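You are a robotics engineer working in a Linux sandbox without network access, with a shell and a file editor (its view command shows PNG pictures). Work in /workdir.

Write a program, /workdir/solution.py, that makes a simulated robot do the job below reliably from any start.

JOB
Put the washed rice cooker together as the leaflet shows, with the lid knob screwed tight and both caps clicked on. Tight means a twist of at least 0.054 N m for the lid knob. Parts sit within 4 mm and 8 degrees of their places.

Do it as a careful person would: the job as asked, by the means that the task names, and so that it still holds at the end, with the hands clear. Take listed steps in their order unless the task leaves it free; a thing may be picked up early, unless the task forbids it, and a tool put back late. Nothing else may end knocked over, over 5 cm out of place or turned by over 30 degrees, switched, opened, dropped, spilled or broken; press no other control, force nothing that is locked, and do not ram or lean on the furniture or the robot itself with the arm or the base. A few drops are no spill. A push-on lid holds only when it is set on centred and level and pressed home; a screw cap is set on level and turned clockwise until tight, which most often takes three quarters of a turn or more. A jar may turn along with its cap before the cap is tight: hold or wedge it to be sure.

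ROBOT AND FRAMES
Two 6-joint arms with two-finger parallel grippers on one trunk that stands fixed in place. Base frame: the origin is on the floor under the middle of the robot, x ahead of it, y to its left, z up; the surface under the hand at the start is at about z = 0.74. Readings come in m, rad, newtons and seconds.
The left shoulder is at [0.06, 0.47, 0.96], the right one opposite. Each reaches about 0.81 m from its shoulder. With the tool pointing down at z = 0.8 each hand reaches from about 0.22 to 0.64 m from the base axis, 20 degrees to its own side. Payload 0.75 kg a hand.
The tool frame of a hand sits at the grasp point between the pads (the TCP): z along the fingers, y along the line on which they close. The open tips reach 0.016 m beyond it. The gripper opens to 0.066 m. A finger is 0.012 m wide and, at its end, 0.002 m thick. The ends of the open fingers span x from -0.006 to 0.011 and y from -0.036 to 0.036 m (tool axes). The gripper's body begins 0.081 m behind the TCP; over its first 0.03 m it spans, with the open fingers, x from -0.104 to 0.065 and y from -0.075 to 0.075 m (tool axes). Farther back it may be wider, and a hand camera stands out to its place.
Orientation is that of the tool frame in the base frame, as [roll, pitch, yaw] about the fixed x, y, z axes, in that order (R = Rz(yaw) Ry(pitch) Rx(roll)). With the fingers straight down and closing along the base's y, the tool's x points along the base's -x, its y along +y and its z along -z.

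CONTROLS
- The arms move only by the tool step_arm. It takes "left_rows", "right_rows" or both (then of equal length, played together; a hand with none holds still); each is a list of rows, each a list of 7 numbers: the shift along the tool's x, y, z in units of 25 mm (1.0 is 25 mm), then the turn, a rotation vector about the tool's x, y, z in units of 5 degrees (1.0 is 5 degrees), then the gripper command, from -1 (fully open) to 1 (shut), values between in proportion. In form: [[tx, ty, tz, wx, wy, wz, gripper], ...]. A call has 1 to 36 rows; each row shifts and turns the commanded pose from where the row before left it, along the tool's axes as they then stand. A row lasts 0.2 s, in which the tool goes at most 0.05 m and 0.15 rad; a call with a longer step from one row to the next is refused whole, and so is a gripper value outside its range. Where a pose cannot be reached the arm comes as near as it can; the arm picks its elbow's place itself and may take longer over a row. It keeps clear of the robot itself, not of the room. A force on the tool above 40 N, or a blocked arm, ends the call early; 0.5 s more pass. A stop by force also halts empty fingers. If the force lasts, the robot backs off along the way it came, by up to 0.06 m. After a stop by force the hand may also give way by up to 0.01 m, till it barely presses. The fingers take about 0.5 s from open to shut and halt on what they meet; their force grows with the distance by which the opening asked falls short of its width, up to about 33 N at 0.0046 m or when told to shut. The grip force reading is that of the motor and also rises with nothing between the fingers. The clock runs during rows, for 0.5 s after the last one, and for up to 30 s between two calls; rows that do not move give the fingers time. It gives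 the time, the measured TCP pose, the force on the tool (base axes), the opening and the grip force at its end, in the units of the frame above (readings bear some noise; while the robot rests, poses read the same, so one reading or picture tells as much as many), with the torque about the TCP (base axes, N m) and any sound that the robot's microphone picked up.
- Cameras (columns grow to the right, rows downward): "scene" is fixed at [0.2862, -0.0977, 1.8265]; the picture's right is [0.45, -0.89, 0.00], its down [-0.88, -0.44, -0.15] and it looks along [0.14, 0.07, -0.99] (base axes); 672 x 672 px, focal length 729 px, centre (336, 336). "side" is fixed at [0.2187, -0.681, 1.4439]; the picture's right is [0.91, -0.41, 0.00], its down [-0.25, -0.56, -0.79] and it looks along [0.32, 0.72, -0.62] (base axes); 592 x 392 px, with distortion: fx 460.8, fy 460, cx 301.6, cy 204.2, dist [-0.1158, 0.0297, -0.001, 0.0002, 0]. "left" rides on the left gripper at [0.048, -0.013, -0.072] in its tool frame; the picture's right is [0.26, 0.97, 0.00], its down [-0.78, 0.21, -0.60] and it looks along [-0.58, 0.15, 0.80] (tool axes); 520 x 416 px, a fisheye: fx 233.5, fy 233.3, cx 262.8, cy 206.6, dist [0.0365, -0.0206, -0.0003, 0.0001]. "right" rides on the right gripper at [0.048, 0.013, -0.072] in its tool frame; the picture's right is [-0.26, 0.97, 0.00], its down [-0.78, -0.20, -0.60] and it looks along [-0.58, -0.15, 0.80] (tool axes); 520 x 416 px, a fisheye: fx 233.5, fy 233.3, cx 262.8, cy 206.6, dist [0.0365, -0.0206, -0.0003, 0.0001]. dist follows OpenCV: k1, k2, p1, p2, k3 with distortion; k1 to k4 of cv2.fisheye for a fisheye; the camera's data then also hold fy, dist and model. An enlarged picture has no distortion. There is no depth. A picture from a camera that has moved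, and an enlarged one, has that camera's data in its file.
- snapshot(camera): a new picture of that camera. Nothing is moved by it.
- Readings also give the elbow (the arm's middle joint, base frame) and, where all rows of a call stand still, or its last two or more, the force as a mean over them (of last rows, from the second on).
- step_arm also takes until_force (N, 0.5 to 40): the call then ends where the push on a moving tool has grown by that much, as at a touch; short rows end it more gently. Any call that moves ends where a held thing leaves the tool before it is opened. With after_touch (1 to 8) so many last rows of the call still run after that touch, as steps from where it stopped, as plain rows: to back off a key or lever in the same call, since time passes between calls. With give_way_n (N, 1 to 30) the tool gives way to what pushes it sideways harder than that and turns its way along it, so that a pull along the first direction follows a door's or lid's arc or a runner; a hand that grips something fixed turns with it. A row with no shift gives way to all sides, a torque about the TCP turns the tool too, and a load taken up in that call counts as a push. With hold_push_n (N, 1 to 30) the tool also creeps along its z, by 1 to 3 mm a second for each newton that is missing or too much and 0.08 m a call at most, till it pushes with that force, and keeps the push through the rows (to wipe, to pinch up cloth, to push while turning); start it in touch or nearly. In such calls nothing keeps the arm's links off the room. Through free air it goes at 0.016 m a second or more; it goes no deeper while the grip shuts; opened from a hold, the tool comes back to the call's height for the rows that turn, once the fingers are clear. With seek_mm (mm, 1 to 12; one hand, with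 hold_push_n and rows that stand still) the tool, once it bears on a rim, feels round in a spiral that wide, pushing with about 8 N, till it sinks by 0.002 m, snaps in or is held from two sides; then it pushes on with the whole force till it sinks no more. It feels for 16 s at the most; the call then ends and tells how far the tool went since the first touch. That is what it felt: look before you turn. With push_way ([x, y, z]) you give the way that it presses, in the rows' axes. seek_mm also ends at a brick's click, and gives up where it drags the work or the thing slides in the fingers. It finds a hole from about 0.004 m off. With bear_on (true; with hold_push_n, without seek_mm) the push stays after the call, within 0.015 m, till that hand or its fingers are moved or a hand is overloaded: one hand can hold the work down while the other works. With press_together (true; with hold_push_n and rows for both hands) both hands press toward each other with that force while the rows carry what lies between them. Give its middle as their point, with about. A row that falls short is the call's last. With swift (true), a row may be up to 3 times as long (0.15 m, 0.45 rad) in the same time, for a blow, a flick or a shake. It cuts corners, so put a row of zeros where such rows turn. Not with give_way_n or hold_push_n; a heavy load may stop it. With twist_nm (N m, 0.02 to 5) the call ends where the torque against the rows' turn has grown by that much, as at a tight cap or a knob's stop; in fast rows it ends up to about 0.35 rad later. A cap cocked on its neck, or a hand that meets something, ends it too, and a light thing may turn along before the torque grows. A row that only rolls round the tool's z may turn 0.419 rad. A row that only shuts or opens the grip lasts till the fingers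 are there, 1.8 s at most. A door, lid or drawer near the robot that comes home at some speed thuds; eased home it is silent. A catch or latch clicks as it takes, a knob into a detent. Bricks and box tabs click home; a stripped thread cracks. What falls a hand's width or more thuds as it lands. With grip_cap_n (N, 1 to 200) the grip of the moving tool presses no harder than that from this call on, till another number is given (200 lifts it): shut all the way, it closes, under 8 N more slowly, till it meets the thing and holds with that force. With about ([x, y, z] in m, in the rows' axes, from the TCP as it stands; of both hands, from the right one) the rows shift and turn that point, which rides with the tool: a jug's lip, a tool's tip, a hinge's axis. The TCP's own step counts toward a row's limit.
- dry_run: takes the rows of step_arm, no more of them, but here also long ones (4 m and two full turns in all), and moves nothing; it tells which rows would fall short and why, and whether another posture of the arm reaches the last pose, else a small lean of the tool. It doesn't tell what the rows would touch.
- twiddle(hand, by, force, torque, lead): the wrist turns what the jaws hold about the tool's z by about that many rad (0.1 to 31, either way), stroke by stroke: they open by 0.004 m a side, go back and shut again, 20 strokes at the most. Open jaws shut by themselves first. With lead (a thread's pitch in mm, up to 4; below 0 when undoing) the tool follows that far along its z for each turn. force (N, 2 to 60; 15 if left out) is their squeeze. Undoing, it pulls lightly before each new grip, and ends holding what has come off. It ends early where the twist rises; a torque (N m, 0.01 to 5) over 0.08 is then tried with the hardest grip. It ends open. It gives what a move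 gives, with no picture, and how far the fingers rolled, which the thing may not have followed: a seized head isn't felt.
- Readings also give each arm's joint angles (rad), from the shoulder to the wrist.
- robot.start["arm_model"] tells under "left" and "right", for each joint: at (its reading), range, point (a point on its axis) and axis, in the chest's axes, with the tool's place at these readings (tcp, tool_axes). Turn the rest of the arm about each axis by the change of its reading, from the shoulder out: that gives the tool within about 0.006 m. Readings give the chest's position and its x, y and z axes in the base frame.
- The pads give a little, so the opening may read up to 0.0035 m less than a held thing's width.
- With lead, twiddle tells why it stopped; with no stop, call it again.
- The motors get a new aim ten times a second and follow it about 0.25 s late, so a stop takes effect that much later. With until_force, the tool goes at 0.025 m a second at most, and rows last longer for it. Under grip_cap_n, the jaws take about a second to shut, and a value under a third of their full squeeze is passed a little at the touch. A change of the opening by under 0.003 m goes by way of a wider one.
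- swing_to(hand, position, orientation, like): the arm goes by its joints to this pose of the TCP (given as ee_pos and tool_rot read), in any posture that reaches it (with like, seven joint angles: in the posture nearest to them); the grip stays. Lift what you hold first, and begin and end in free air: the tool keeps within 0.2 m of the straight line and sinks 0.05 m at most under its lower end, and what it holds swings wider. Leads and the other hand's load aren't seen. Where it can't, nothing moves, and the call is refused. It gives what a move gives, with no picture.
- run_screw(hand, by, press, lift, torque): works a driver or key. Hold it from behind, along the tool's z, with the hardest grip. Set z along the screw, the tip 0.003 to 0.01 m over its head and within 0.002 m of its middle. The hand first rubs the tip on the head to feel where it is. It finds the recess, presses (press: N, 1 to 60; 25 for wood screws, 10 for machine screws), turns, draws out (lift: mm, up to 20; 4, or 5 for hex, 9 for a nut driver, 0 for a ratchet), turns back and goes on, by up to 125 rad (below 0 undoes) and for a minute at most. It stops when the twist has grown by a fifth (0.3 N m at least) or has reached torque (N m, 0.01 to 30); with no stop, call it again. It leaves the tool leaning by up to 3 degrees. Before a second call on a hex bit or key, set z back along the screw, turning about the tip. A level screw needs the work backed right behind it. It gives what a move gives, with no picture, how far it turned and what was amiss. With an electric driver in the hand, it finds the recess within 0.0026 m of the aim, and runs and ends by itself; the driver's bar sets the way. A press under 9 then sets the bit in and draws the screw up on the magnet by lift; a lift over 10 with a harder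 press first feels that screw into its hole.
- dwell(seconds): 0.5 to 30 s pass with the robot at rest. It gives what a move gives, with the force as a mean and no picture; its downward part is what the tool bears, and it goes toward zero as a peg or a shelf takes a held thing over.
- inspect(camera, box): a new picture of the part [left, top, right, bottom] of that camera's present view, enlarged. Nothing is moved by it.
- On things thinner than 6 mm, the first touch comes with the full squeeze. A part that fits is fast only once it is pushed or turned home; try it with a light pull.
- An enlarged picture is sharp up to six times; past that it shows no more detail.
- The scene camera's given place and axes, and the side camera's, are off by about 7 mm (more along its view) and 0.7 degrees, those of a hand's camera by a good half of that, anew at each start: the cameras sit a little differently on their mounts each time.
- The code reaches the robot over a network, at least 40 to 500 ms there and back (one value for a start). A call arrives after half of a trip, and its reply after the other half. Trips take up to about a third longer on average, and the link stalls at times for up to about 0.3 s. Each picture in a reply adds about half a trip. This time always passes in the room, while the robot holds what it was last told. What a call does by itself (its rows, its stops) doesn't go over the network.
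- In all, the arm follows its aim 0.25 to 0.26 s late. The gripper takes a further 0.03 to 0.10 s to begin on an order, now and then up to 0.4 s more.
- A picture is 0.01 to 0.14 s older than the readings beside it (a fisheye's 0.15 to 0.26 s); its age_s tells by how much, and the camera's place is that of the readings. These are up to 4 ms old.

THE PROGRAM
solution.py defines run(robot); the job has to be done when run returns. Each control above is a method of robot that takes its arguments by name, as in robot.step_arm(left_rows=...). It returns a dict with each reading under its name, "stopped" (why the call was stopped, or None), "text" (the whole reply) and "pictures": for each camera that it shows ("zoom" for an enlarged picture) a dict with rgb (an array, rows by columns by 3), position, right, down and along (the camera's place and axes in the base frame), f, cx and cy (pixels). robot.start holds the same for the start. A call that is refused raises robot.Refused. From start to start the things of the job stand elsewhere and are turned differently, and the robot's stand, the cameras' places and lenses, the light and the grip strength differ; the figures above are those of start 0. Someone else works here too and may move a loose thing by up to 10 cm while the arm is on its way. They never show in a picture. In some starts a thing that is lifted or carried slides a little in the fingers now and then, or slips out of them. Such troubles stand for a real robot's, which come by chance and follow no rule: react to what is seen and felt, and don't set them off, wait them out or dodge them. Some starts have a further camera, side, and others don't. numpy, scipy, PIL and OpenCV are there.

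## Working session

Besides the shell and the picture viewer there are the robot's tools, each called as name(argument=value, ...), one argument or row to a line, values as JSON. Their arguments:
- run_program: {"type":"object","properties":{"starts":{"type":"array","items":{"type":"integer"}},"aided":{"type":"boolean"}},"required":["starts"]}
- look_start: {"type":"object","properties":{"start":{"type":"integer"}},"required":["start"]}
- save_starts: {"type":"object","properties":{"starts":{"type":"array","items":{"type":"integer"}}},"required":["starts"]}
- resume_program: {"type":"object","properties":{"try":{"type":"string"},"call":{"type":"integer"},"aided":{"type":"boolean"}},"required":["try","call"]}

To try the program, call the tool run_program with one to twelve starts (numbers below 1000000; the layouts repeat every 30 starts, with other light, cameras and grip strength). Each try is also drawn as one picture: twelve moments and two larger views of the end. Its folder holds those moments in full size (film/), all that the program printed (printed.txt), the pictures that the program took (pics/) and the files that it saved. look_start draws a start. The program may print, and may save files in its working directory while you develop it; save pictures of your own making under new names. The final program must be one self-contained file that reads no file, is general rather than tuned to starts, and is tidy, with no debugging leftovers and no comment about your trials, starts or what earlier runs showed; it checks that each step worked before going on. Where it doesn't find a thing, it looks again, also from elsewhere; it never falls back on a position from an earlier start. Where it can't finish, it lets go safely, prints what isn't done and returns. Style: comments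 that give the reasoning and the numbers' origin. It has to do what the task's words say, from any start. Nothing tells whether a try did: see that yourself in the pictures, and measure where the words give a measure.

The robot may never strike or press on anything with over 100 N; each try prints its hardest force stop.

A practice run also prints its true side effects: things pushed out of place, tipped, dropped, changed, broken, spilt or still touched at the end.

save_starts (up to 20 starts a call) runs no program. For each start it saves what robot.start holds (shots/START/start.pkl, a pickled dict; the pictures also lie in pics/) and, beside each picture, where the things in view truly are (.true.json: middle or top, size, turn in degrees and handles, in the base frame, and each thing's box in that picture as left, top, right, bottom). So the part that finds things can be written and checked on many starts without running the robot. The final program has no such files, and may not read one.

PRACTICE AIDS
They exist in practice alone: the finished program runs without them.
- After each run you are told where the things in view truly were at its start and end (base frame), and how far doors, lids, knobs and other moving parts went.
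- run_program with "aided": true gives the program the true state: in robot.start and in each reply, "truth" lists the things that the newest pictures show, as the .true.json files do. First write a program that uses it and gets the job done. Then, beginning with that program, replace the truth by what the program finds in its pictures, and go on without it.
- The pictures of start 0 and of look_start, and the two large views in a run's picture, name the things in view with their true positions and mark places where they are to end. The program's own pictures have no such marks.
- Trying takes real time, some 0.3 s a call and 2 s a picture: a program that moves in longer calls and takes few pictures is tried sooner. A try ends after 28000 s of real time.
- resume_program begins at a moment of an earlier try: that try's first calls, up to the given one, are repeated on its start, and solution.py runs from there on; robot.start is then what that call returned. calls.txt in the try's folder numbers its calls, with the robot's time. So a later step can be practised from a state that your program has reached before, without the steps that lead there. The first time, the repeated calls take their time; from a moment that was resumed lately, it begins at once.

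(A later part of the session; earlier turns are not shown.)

```bash
cd /workdir && cat src/40_arm.py src/60_cell.py
```

```text
# ---------------------------------------------------------------- arms

# Link lengths from robot.start["arm_model"]: the upper arm is 0.3 m long with a 0.06 m kink.
UPPER_ARM, KINK, FOREARM, HAND = np.hypot(0.3, 0.06), np.arctan2(0.06, 0.3), 0.3, 0.1997
REAL_JOINTS = [0, 1, 3, 4, 5, 6]  # the third of the seven readings is a dummy
# Friction gives each joint a play: half of the way that its aim must go back before it follows (rad, measured).
# The shoulder also hangs below its aim, by so much for each metre that the elbow, the wrist and the tool
# reach out, and its play grows by a share of that.
PLAY = np.array([2.1, 4.5, 6.0, 3.2, 4.0, 3.4]) * 1e-3
SAG_PER_M, PLAY_PER_SAG = (0.015, 0.0184, 0.0173), 0.72
SHOULDER, ELBOW = np.eye(6)[1:3]
PLAY_SHARE = np.array([0.8, 1, 0.25, 0.25, 0.25, 0.25])  # of the play that a small step makes up for; more overshoots
SHOULDER_STIFFNESS = 230  # N m/rad, from the force readings while pressing
# How far the true arm may be from the read one: joint zeros, sag (shoulder, elbow, wrist), base, tool.
ARM_DOUBT = np.r_[0.03, 0.02, 0.02, 0.07, 0.03, 0.03, 0.02, 0.01, 0.01, [0.015] * 3, [0.006] * 3, [0.002] * 3, [0.007] * 3]
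OPEN = 0.066
PAD = np.array([2.5, 0, 10]) * MM  # the middle of the pads' front part, in the tool's axes


def finger_edges(width):
    """The sharp edges of both fingers that the hand's camera sees, measured in its pictures."""
    shape = Shape()
    lines = [((-2.4, 0, 16), (-22.1, 5.5, -40), 24), ((-2.4, 0, 16), (7.3, 0, 16), 6),
             ((7.3, 1.9, 16), (14.6, 17.8, -20), 18)]
    for side in (-1, 1):
        for start, end, count in lines:
            start, end = (np.array([start, end]) * MM + Y * width / 2) * [1, side, 1]
            shape.add_edge(np.linspace(start, end, count + 2)[1:-1], unit(end - start), X, X, 0)
    return shape


def finger_screen(width):
    """A little more than what the fingers hide from the hand's camera."""
    tip = [(-3.4, -0.7, 17), (8.3, -0.7, 17), (8.3, 3, 17), (-3.4, 3, 17),
           (-23, 4.7, -40), (-24, 27, -40), (20, 29.5, -40), (22, 4.7, -40)]
    root = [(-17, 3, -22), (19, 3, -22), (19, 21, -22), (31, 5, -38), (31, 29, -38), (32, 6, -52), (32, 30, -52),
            (-29, 5, -52), (-29, 30, -52), (-20, 7, -85), (20, 7, -85), (-20, 30, -85), (20, 30, -85)]
    shape = Shape()
    for side, corners in itertools.product((-1, 1), (tip, root)):
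        shape.hull((np.array(corners) + Y * width / MM / 2) * [1, side, 1])
    return shape


class Trouble(Exception):
    """A step went wrong in a way that calls for letting go and a fresh look."""


class Arm:
    """One arm. Joints are as they are read; `pose` and `solve` go between them and where the fingers truly are."""

    def __init__(self, robot, name):
        self.robot, self.name = robot, name
        self.sign = -1 if name == 'left' else 1
        model = robot.start['arm_model'][name]
        self.shoulder = np.array(robot.start['chest position']) + model['point'][1]
        self.low, self.high = np.array(model['range'])[REAL_JOINTS].T
        self.low[4] = 0.12  # a wrist that stays bent one way never passes its singular pose
        self.low[2] = 0.51  # the straighter the elbow, the more roughly the robot follows a small step
        self.base, self.mount = np.eye(4), np.eye(4)
        self.sightings = []
        self.set_errors(np.zeros(len(ARM_DOUBT)))
        self.lead = np.zeros(6)  # how far each joint's aim is ahead of it
        self.balked = 0.0  # the way down that the hand was lately asked and has not gone; it presses by about 0.7 N a mm
        self.opening, self.heard = OPEN, ''
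        self.take_reading(robot.start)
        self.lens = Lens(robot.start['pictures'][name])
        self.camera = inverse(self.read_pose) @ self.lens.pose

    # -- geometry

    def links(self, joints):
        """The elbow, the wrist and the tool's pose of an arm without errors, in the base frame."""
        q = np.moveaxis(joints, -1, 0)
        waist = turns(Z, self.sign * q[0])
        elbow = self.shoulder + UPPER_ARM * (waist @ turns(Y, q[1] + KINK))[..., 2]
        fore = waist @ turns(Y, q[1] + q[2])
        wrist = elbow + FOREARM * fore[..., 2]
        hand = fore @ turns(Z, self.sign * q[3]) @ turns(Y, q[4]) @ turns(Z, self.sign * q[5])
        return elbow, wrist, frame(hand, wrist + HAND * hand[..., 2])

    def unfold(self, pose, straightest=KINK):
        """The joints of an arm without errors for a pose in the base frame, or as near to it as that elbow allows."""
        wrist = pose[..., :3, 3] - HAND * pose[..., :3, 2] - self.shoulder
        span = np.minimum(norm(wrist), abs(UPPER_ARM + FOREARM * np.exp(1j * (straightest - KINK))))
        rise = np.arccos(np.clip((UPPER_ARM ** 2 + span ** 2 - FOREARM ** 2) / (2 * UPPER_ARM * span), -1, 1))
        bend = np.arccos(np.clip((span ** 2 - UPPER_ARM ** 2 - FOREARM ** 2) / (2 * UPPER_ARM * FOREARM), -1, 1))
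        upper = np.arctan2(norm(wrist[..., :2]), wrist[..., 2]) - rise
        hand = (turns(Z, heading(wrist)) @ turns(Y, upper + bend)).swapaxes(-1, -2) @ pose[..., :3, :3]
        return np.stack([self.sign * heading(wrist), upper - KINK, bend + KINK, self.sign * heading(hand[..., 2]),
                         tilt(hand), self.sign * np.arctan2(hand[..., 2, 1], -hand[..., 2, 0])], -1)

    def set_errors(self, errors):
        self.errors = errors
        self.origin = nudged(np.eye(4), errors[9:15]) @ self.base
        self.tool = nudged(np.eye(4), errors[15:])

    def bent(self, joints):
        """What each joint truly has more than it reads: its zero's error and its sag under the arm's weight."""
        upper, fore = joints[..., 1] + KINK, joints[..., 1] + joints[..., 2]
        hand = np.sin(fore) * np.cos(joints[..., 4]) + np.cos(fore) * np.sin(joints[..., 4]) * np.cos(joints[..., 3])
        more = np.zeros(joints.shape) + self.errors[:6]
        more[..., 1] += self.errors[6] * (0.5 * np.sin(upper) + 0.3 * np.sin(fore) - 0.5)
        more[..., 2] += self.errors[7] * (np.sin(fore) - 1 + 0.2 * hand)
        more[..., 4] += self.errors[8] * hand
        return more

    def pose(self, joints=None):
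        joints = self.joints if joints is None else joints
        return self.origin @ self.links(joints + self.bent(joints))[2] @ self.tool

    def solve(self, poses):
        true = self.unfold(inverse(self.origin) @ poses @ inverse(self.tool), self.low[2] - 0.05 + self.errors[2])
        return true - self.bent(true - self.bent(true))

    def room(self, joints):
        """How far the joints are from their ends (rad); below zero is out of reach."""
        return np.minimum(joints - self.low, self.high - joints).min(-1) - 0.04

    def learn(self, joints, fit):
        """Takes in a sighting of the fixed things, which showed them at fit.pose instead of at the origin."""
        # The model can't follow the arm more closely than 0.4 mm and 0.1 degrees at the hand.
        seen = inverse(fit.pose) @ self.pose(joints)
        lever = np.eye(6)
        lever[:3, 3:] = np.cross(seen[:3, 3], np.eye(3))
        doubt = lever @ np.linalg.inv(fit.info + np.eye(6)) @ lever.T + np.diag([0.4 * MM] * 3 + [0.1 * DEG] * 3) ** 2
        self.sightings.append((joints, seen, np.linalg.cholesky(np.linalg.inv(doubt)).T))

        def misfit(errors):
            self.set_errors(errors)
            return np.concatenate([errors / ARM_DOUBT] + [w @ gap(s, self.pose(q)) for q, s, w in self.sightings])

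        self.set_errors(least_squares(misfit, self.errors, x_scale=ARM_DOUBT, loss='soft_l1', f_scale=2.5).x)

    # -- moves

    def take_reading(self, reply):
        self.reply = reply
        # The pose is given more finely than the joints are.
        rotation = Rotation.from_euler('xyz', reply[self.name + '_tool_rot']).as_matrix()
        self.read_pose = frame(rotation, reply[self.name + '_ee_pos'])
        self.joints = self.unfold(self.read_pose)
        self.width = reply[self.name + '_width']

    def reaches(self, joints):
        """How far the elbow, the wrist and the tool stand out from the shoulder."""
        elbow, wrist, tool = self.links(joints)
        outward = turns(Z, self.sign * joints[..., 0])[..., 0]
        return np.stack([dot(p - self.shoulder, outward) for p in (elbow, wrist, tool[..., :3, 3])], -1)

    def sag(self, joints):
        return (self.reaches(joints) @ SAG_PER_M)[..., None] * SHOULDER

    def play(self, joints):
        return PLAY + PLAY_PER_SAG * self.sag(joints)

    def strain(self, joints, push):
        """The further lead of the shoulder that presses the hand down by so many newtons."""
        return push * self.reaches(joints)[..., 2:] / SHOULDER_STIFFNESS * SHOULDER

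    def row(self, step=np.zeros(6)):
        return [*map(float, step[:3] / 0.025), *map(float, step[3:] / (5 * DEG)), float(1 - 2 * self.opening / OPEN)]

    def send(self, rows, **options):
        for first in range(0, len(rows), 36):
            self.take_reading(self.robot.step_arm(**{self.name + '_rows': rows[first:first + 36]}, **options))
            self.heard += ' '.join(line for line in self.reply['text'].splitlines() if line.startswith('heard'))
            if self.reply['stopped'] or 'out of reach' in self.reply['text']:
                self.lead = self.sag(self.joints)  # both set the aim to the reading
                raise Trouble(self.reply['stopped'] or 'the arm fell short')

    def follow(self, path, pace=0.045, rest=2, push=0.0, **options):
        """Goes through the joint postures of the path, at most `pace` metres a row, making up for the joints' play."""
        start, self.balked = self.joints, 0.0
        path = np.vstack([start, np.clip(path, self.low - 0.06 * ELBOW, self.high)])
        path = np.vstack([start] + [np.linspace(a, b, int(abs(b - a).max() / 0.02) + 2)[1:]
                                    for a, b in zip(path, path[1:])])
        turned, slacks = start, [np.clip(self.lead / self.play(start), -1, 1)]
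        for joints in path[1:]:
            moved = abs(joints - turned) > 3e-4
            slacks.append(np.where(moved, np.sign(joints - turned), slacks[-1]))
            turned = np.where(moved, joints, turned)
        aims = path + self.play(path) * slacks + self.strain(path, push)
        self.drive(np.vstack([start + self.lead, aims[1:]]), pace, rest, **options)
        play = self.play(self.joints)
        self.lead = np.where(SHOULDER * push, self.lead, np.clip(self.lead, -play, play))
        # A shoulder that has just moved freely is at the end of its play, however wide that is here.
        way, since = slacks[-1][1], np.flatnonzero(np.r_[True, np.array(slacks)[1:, 1] != slacks[-1][1]])[-1]
        asked, went = way * (path[-1, 1] - path[since, 1]), way * (self.joints[1] - path[since, 1])
        if not push and went > max(2e-3, min(0.5 * asked, 0.008)):
            self.lead[1] = way * play[1]

    def drive(self, aims, pace, rest, **options):
        """Leads the joints' aims through these postures, of which the first is the present aim."""
        last, aims = aims[-1], aims - self.sag(aims)
        poses = self.links(aims)[2]
        steps = np.array([gap(a, b) for a, b in zip(poses, poses[1:])])
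        cost = np.max([norm(steps[:, :3]) / pace, norm(steps[:, 3:]) / min(0.14, 6 * pace),
                       abs(np.diff(aims, axis=0)).max(1) / 0.2], 0)
        way = np.r_[0, np.cumsum(cost + 1e-9)]
        # The first and the last row of a long way are half as long, which spares what is carried a jolt.
        sizes = np.ones(int(np.ceil(way[-1]))) if way[-1] < 3 else np.r_[0.5, np.ones(int(way[-1])), 0.5]
        marks = np.r_[0, np.cumsum(sizes)] / sizes.sum() * way[-1]
        poses = self.links(np.column_stack([np.interp(marks, way, column) for column in aims.T]))[2]
        rows = [self.row(gap(np.eye(4), inverse(a) @ b)) for a, b in zip(poses, poses[1:])]
        self.send(rows + [self.row()] * rest, **options)
        self.lead = last - self.joints

    def rates(self, point):
        """The step (see nudged) of a point of the tool for each radian of each joint, as columns."""
        poses = self.pose(self.joints + np.vstack([np.zeros(6), 1e-5 * np.eye(6)])) @ shift(point)
        return np.column_stack([gap(poses[0], pose) for pose in poses[1:]]) / 1e-5

    def miss(self, goal, point):
        return gap(self.pose() @ shift(point), goal @ shift(point))

    def creep(self, miss, point, far=False, push=0.0, gain=1.0):
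        """Adds to the joints' aims what makes up a small miss (see nudged) of a point of the tool.

        The shoulder has so much play that it serves only to come down from afar and to press by `push` newtons.
        The other joints do the rest at the cost of a slight tilt: a degree weighs as much as half a millimetre.
        """
        weights = np.array([1, 1, 0.35] + [0.1 if far else 0.03] * 3)
        rates = weights[:, None] * self.rates(point)
        for free in (1 - SHOULDER * (not far), 1 - SHOULDER):
            change = np.linalg.lstsq(np.vstack([rates * free, 0.012 * np.eye(6)]), np.r_[weights * miss, np.zeros(6)], rcond=None)[0]
            if change[1] >= 0:
                break
        play = self.play(self.joints)
        lead = np.where(abs(change) > 3e-4, np.sign(change) * play, self.lead)
        # An idle shoulder's aim is drawn back into its play, where the robot's own unrest can't move it.
        lead[1] = (play + self.strain(self.joints, push))[1] if push or change[1] > 3e-4 else min(lead[1], play[1] - 0.008)
        step = np.where(SHOULDER, 1, gain) * change + PLAY_SHARE * (lead - self.lead)
        height, asked = carry(self.pose(), point)[2], -gain * miss[2]
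        self.drive(self.joints + self.lead + np.outer([0, 1], step), 0.008, 2)
        went = height - carry(self.pose(), point)[2]
        self.lead, self.balked = lead, max(self.balked * (went < 0.4 * abs(asked)) + asked - max(went, 0), 0)

    def ease(self, point):
        """Takes back the steps down that the hand could not follow, and with them its push."""
        if self.balked > 2 * MM:
            self.creep(np.r_[Z * self.balked, 0, 0, 0], point)

    def lower(self, goal, point, height=0.0, within=0.8 * MM, way=Z):
        """Comes down along a way, in ever shorter steps, till a point of the tool is that high over its place at the goal."""
        for _ in range(12):
            miss = self.miss(goal, point)
            above, aside = -miss[2] - height, miss[:3] - way * miss[2]
            if abs(above) < 1.5 * MM and norm(aside) < within and norm(miss[3:]) < 4 * DEG:
                break
            if self.balked > 0.012:
                self.ease(point)
                raise Trouble('something is in the way')
            far = above > 4 * MM
            miss[:3] = aside - way * (min(0.6 * above, 0.03) if far else above)
            self.creep(miss, point, far, gain=0.8)
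        return self.miss(goal, point)

    def sink(self, goal, point, free):
        """Goes down till a point of the tool is at its place or rests on something, and gives the height left.

        Below the height `free` nothing is expected before the goal, so the steps are longer there.
        """
        for _ in range(20):
            miss = self.miss(goal, point)
            height = -miss[2]
            if height < 1 * MM or self.balked > 6 * MM:
                break
            far = 7 * MM < height < free and self.balked < 4 * MM
            miss[2] = -min(0.6 * height, 0.01) if far else -min(height + 1 * MM, 3.5 * MM)
            self.creep(miss, point, far)
            note('   sink', self.miss(goal, point) * 1e3, 'balk %.1f' % (self.balked * 1e3), 'Fz', self.reply[self.name + '_contact_force'][2])
        self.ease(point)
        return height

    def line(self, pose, **options):
        """Goes straight to the pose."""
        here = self.pose()
        self.follow(self.solve(between(here, pose, int(norm(gap(here, pose)[:3]) / 0.01) + 1)), **options)

    def set_fingers(self, opening, **options):
        self.opening = float(np.clip(opening, 0, OPEN))
        self.send([self.row()] * 2, **options)

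    def check_hold(self, width):
        """The pads give by up to 3.5 mm; empty fingers shut to almost nothing, and press just as hard."""
        if not (max(width - 4.5 * MM, 0.8 * MM) < self.width < width + 2.5 * MM and self.reply[self.name + '_grasp_force'] > 10):
            raise Trouble('the fingers do not hold it')

    def grip(self, width):
        self.set_fingers(0)
        if self.reply[self.name + '_grasp_force'] < 20:  # the gripper is sometimes slow to begin
            self.set_fingers(0)
        self.check_hold(width)

    # -- the hand's camera

    def eye_pose(self, tool=None):
        return (self.pose() if tool is None else tool) @ self.mount @ self.camera

    def view(self, box=None):
        """A picture, placed by the arm's model."""
        if box is None:
            reply = self.robot.snapshot(camera=self.name)
        else:
            reply = self.robot.inspect(camera=self.name, box=[int(b) for b in box])
        view = View(reply['pictures'][self.name if box is None else 'zoom'])
        view.pose, view.tool = self.eye_pose(), self.pose()
        view.screens = [(finger_screen(self.width), view.tool)]
        return view

    def close_view(self, point=None, radius=None):
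        """An enlarged picture of a ball in the world, if the camera has it in view. Without a ball, the whole picture."""
        if point is None:
            return self.view()
        self.lens.pose = self.eye_pose()
        box = self.lens.box_around(point, radius)
        return None if box is None else self.view(box)

    def find_fingers(self):
        """The camera sits a few millimetres off on its mount; the fingers in its pictures tell how."""
        views, shapes = [], []
        for opening in (0.028, OPEN):
            self.set_fingers(opening)
            view = self.view(FINGER_BOX)
            view.pose, view.screens = inverse(self.pose()) @ view.pose, []
            views.append(view)
            shapes.append(finger_edges(self.width))
        spread = [4 * MM] * 3 + [0.4 * DEG] * 3
        starts = [pose for depth in (-4, 0, 4) for _, pose in
                  slides(views[0], shapes[0], shift(unit(PAD - views[0].eye) * depth * MM), 9 * MM, 2)]
        fit = max((refine(views, shapes, start, spread, (20, 14, 9, 6, 4, 3), np.eye(4)) for start in starts),
                  key=lambda f: f.score)
        if fit.score > 0.4:
            self.mount = inverse(fit.pose) @ self.mount
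        return fit


FINGER_BOX = (150, 90, 380, 320)  # the part of a hand's picture that holds the open fingers


# ---------------------------------------------------------------- finding the cooker and the arms' errors

BOARD_HEIGHT = 0.75  # the board is 10 mm thick and lies on a surface at about 0.74 m


class Cell:
    """The robot with its cameras, in the cooker's world."""

    def __init__(self, robot):
        self.robot = robot
        self.arms = [Arm(robot, name) for name in ('left', 'right')]
        self.cooker, self.fixed = cooker_shape(), with_board(cooker_shape())
        self.things = {'cooker': Thing('cooker', self.cooker, np.eye(4)),
                       'board': Thing('board', with_board(Shape()), np.eye(4)),
                       'table': Thing('table', Shape().block(cuboid(-800, 800, -900, 900, -60, -10), spacing=0), np.eye(4))}
        self.scene_fix = np.eye(4)
        self.scene_lens = Lens(robot.start['pictures']['scene'])
        self.scene_given = self.scene_lens.pose

    def scene_view(self, point=None, radius=None):
        if point is None:
            view = View(self.robot.snapshot(camera='scene')['pictures']['scene'])
        else:
            box = self.scene_lens.box_around(np.asarray(point, float), radius)
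            if box is None:
                return None
            view = View(self.robot.inspect(camera='scene', box=box)['pictures']['zoom'])
        view.pose = self.scene_fix @ view.pose
        return view

    def rest_joints(self, arm):
        """Folded beside the board, out of the scene camera's view of it."""
        return arm.unfold(tool_pose(arm.shoulder + [0.24, 0.02 * arm.sign, 0.1], 0.0))

    def parked(self, arm):
        return abs(arm.joints - self.rest_joints(arm)).max() < 0.2

    def park(self, arm):
        if not self.parked(arm):
            self.travel(arm, self.rest_joints(arm))

    def find_cooker(self, radius):
        """Sets the world's origin from the scene camera, searching in tiles of that radius. Tells whether it could."""
        view = self.scene_view()
        spread = [0.02] * 3 + [0.7 * DEG, 0.7 * DEG, 0.3]
        tiles = itertools.product(np.arange(0.38, 0.76, 1.7 * radius), np.arange(-0.26, 0.36, 1.7 * radius), [BOARD_HEIGHT])
        spots = sorted((spot for tile in tiles for spot in slides(view, self.cooker, shift(tile), radius, 1, level=True)),
                       key=lambda s: -s[0])
        spots = [refine([view], self.cooker, pose, spread, (8, 5, 3)) for _, pose in spots[:6]]
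        for spot in sorted(spots, key=lambda f: -f.score)[:3]:
            views = [self.scene_view(spot.pose[:3, 3] + 0.06 * Z, 0.15), view]
            fits = [refine(views[:1], self.cooker, frame(turns(Z, yaw), spot.pose[:3, 3]), spread, (14, 9, 6, 4))
                    for yaw in np.arange(-180, 180, 12) * DEG]
            fit = refine(views, self.fixed, max(fits, key=lambda f: f.score).pose, spread, (10, 7, 5, 3, 3))
            note('find cooker', round(fit.score, 2), gap(np.eye(4), fit.pose) * 1e3); self.cookerfit = fit
            if fit.score > 0.3:
                break
        else:
            return False
        self.scene_fix = inverse(fit.pose) @ self.scene_fix
        self.scene_lens.pose = self.scene_fix @ self.scene_given
        level = frame(turns(Z, heading(fit.pose[:3, 0])), [*fit.pose[:2, 3], BOARD_HEIGHT])
        for arm in self.arms:
            arm.base = inverse(level)
            arm.set_errors(arm.errors)
        # The robot's own trunk, as dry runs near it show it.
        self.things['trunk'] = Thing('trunk', Shape().block(cuboid(-200, 195, -700, 700, 500, 820), spacing=0), inverse(level))
        return True

    def sight_cooker(self, arm, wide):
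        """Finds the cooker and the board in the hand's pictures, and teaches the arm's model."""
        view = arm.view()
        spread = [0.03] * 3 + [0.1] * 3
        about = shift(arm.pose()[:3, 3])
        tilts = [np.zeros(3)] + [axis * 4 * DEG * way for axis in (X, Y, Z) for way in (-1, 1) if wide]
        starts = [pose for lean in tilts for _, pose in
                  slides(view, self.cooker, about @ spin(lean) @ inverse(about), 0.035 if wide else 0.02, 2 - wide)]
        fits = [refine([view], self.cooker, start, spread, (12, 8, 6, 4, 3)) for start in starts]
        fit = max(fits, key=lambda f: f.score, default=None)
        close = fit and fit.score > 0.25 and arm.close_view(carry(fit.pose, 0.06 * Z), 0.125)
        if not close:
            return None
        # The board's edges run beside the table's, so they come in only when the cooker alone has said where they are.
        fit = max((refine([close], self.cooker, fit.pose @ spin(Z * yaw * DEG), spread, (12, 8, 6, 4, 3))
                   for yaw in ((0, -5, 5, -10, 10) if wide else (0, -3, 3))), key=lambda f: f.score)
        fit = refine([close, view], self.fixed, fit.pose, spread, (4, 3, 3))
        if fit.score < 0.3:
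            return None
        arm.learn(arm.joints, fit)
        return fit

    def calibrate(self, arm, looks=5):
        """Looks at the cooker from postures that differ as much as they can."""
        course = heading(-carry(arm.origin, arm.shoulder))
        sight = unit(np.array([-0.15, 0, 1]))  # from the camera, clear of the fingers
        poses = np.array([tool_pose(0.06 * Z, course + swing * DEG, lean * DEG) @ spin(X * roll * DEG) @
                          shift(-arm.camera[:3, 3] - sight * away)
                          for swing in range(-150, 181, 30) for lean in (-35, -15, 10, 30, 45) for roll in (-20, 0, 20)
                          for away in (0.25, 0.3)])
        joints = arm.solve(poses)
        # Until the arm is known it may be 3 cm off; the paddle stands 0.147 m high.
        lowest = carry(poses, hand_balls(OPEN)[:, :3])[..., 2].min(1)
        joints = joints[(arm.room(joints) > 0.15) & (lowest > 0.185) & (abs(joints[:, 3]) < 1.3)]
        chosen = joints[norm(joints[:, 3:] - [0, 0.9, 0]).argmin()]
        arm.follow([chosen], rest=2)
        fit = arm.find_fingers()
        note(arm.name, 'fingers', fit.score, gap(np.eye(4), arm.mount) * 1e3, len(joints))
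        apart = np.full(len(joints), np.inf)
        for _ in range(2 * looks):
            fit = self.sight_cooker(arm, wide=len(arm.sightings) < 3)
            note(arm.name, 'look', chosen, fit and (round(fit.score, 2), gap(np.eye(4), fit.pose) * 1e3))
            if len(arm.sightings) >= looks:
                break
            apart = np.minimum(apart, norm((joints - chosen) * [2, 2, 1, 1, 1, 0.4]))
            chosen = joints[apart.argmax()]
            self.travel(arm, chosen)
        note(arm.errors * 1e3)
        note(np.array([gap(s, arm.pose(q)) for q, s, w in arm.sightings]) * 1e3)

    def obstacles(self, *without):
        return [t for t in self.things.values() if t.pose is not None and t.name not in without]

    def travel(self, arm, goal, load=None, pace=0.045, rest=2):
        """Goes through free air to a posture, by way of raised postures where the direct way is too tight."""
        things, balls = self.obstacles(load and load.name), hand_balls(max(arm.opening, arm.width), load)
        ends = np.array([arm.joints, goal])

        def raised(joints, height):
            pose = shift(Z * height) @ arm.pose(joints)
            inward = unit((carry(arm.origin, arm.shoulder) - pose[:3, 3]) * [1, 1, 0])
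            options = arm.solve(shift(np.arange(0, 0.2, 0.01)[:, None] * inward) @ pose)
            return options[np.minimum(arm.room(options), 0).argmax()]

        def worth(way):
            path = np.vstack([np.linspace(a, b, int(abs(b - a).max() / 0.04) + 2) for a, b in zip(way, way[1:])])
            poses = arm.pose(path)
            free = clearance(poses, balls, things)
            # Near its ends the way needn't be freer than they are.
            need = np.minimum(*[free[i] + 0.25 * norm(poses[:, :3, 3] - poses[i, :3, 3]) - 2 * MM for i in (0, -1)])
            return (free - np.minimum(need, 0.025)).min()

        best = -np.inf, None
        for first, last in ((0, 0), (0.04, 0.04), (0.1, 0.04), (0.04, 0.1), (0.1, 0.1), (0.18, 0.1), (0.1, 0.18), (0.2, 0.2)):
            way = [ends[0], raised(ends[0], first), raised(ends[1], last), ends[1]] if first else list(ends)
            way.insert(-1, goal - 0.025 * np.eye(6)[1])  # the shoulder's last move is downward, as its next will be
            best = max(best, (worth(way), way), key=lambda b: b[0])
            if best[0] >= 0:
                break
        arm.follow(best[1][1:], pace=pace, rest=rest)
```

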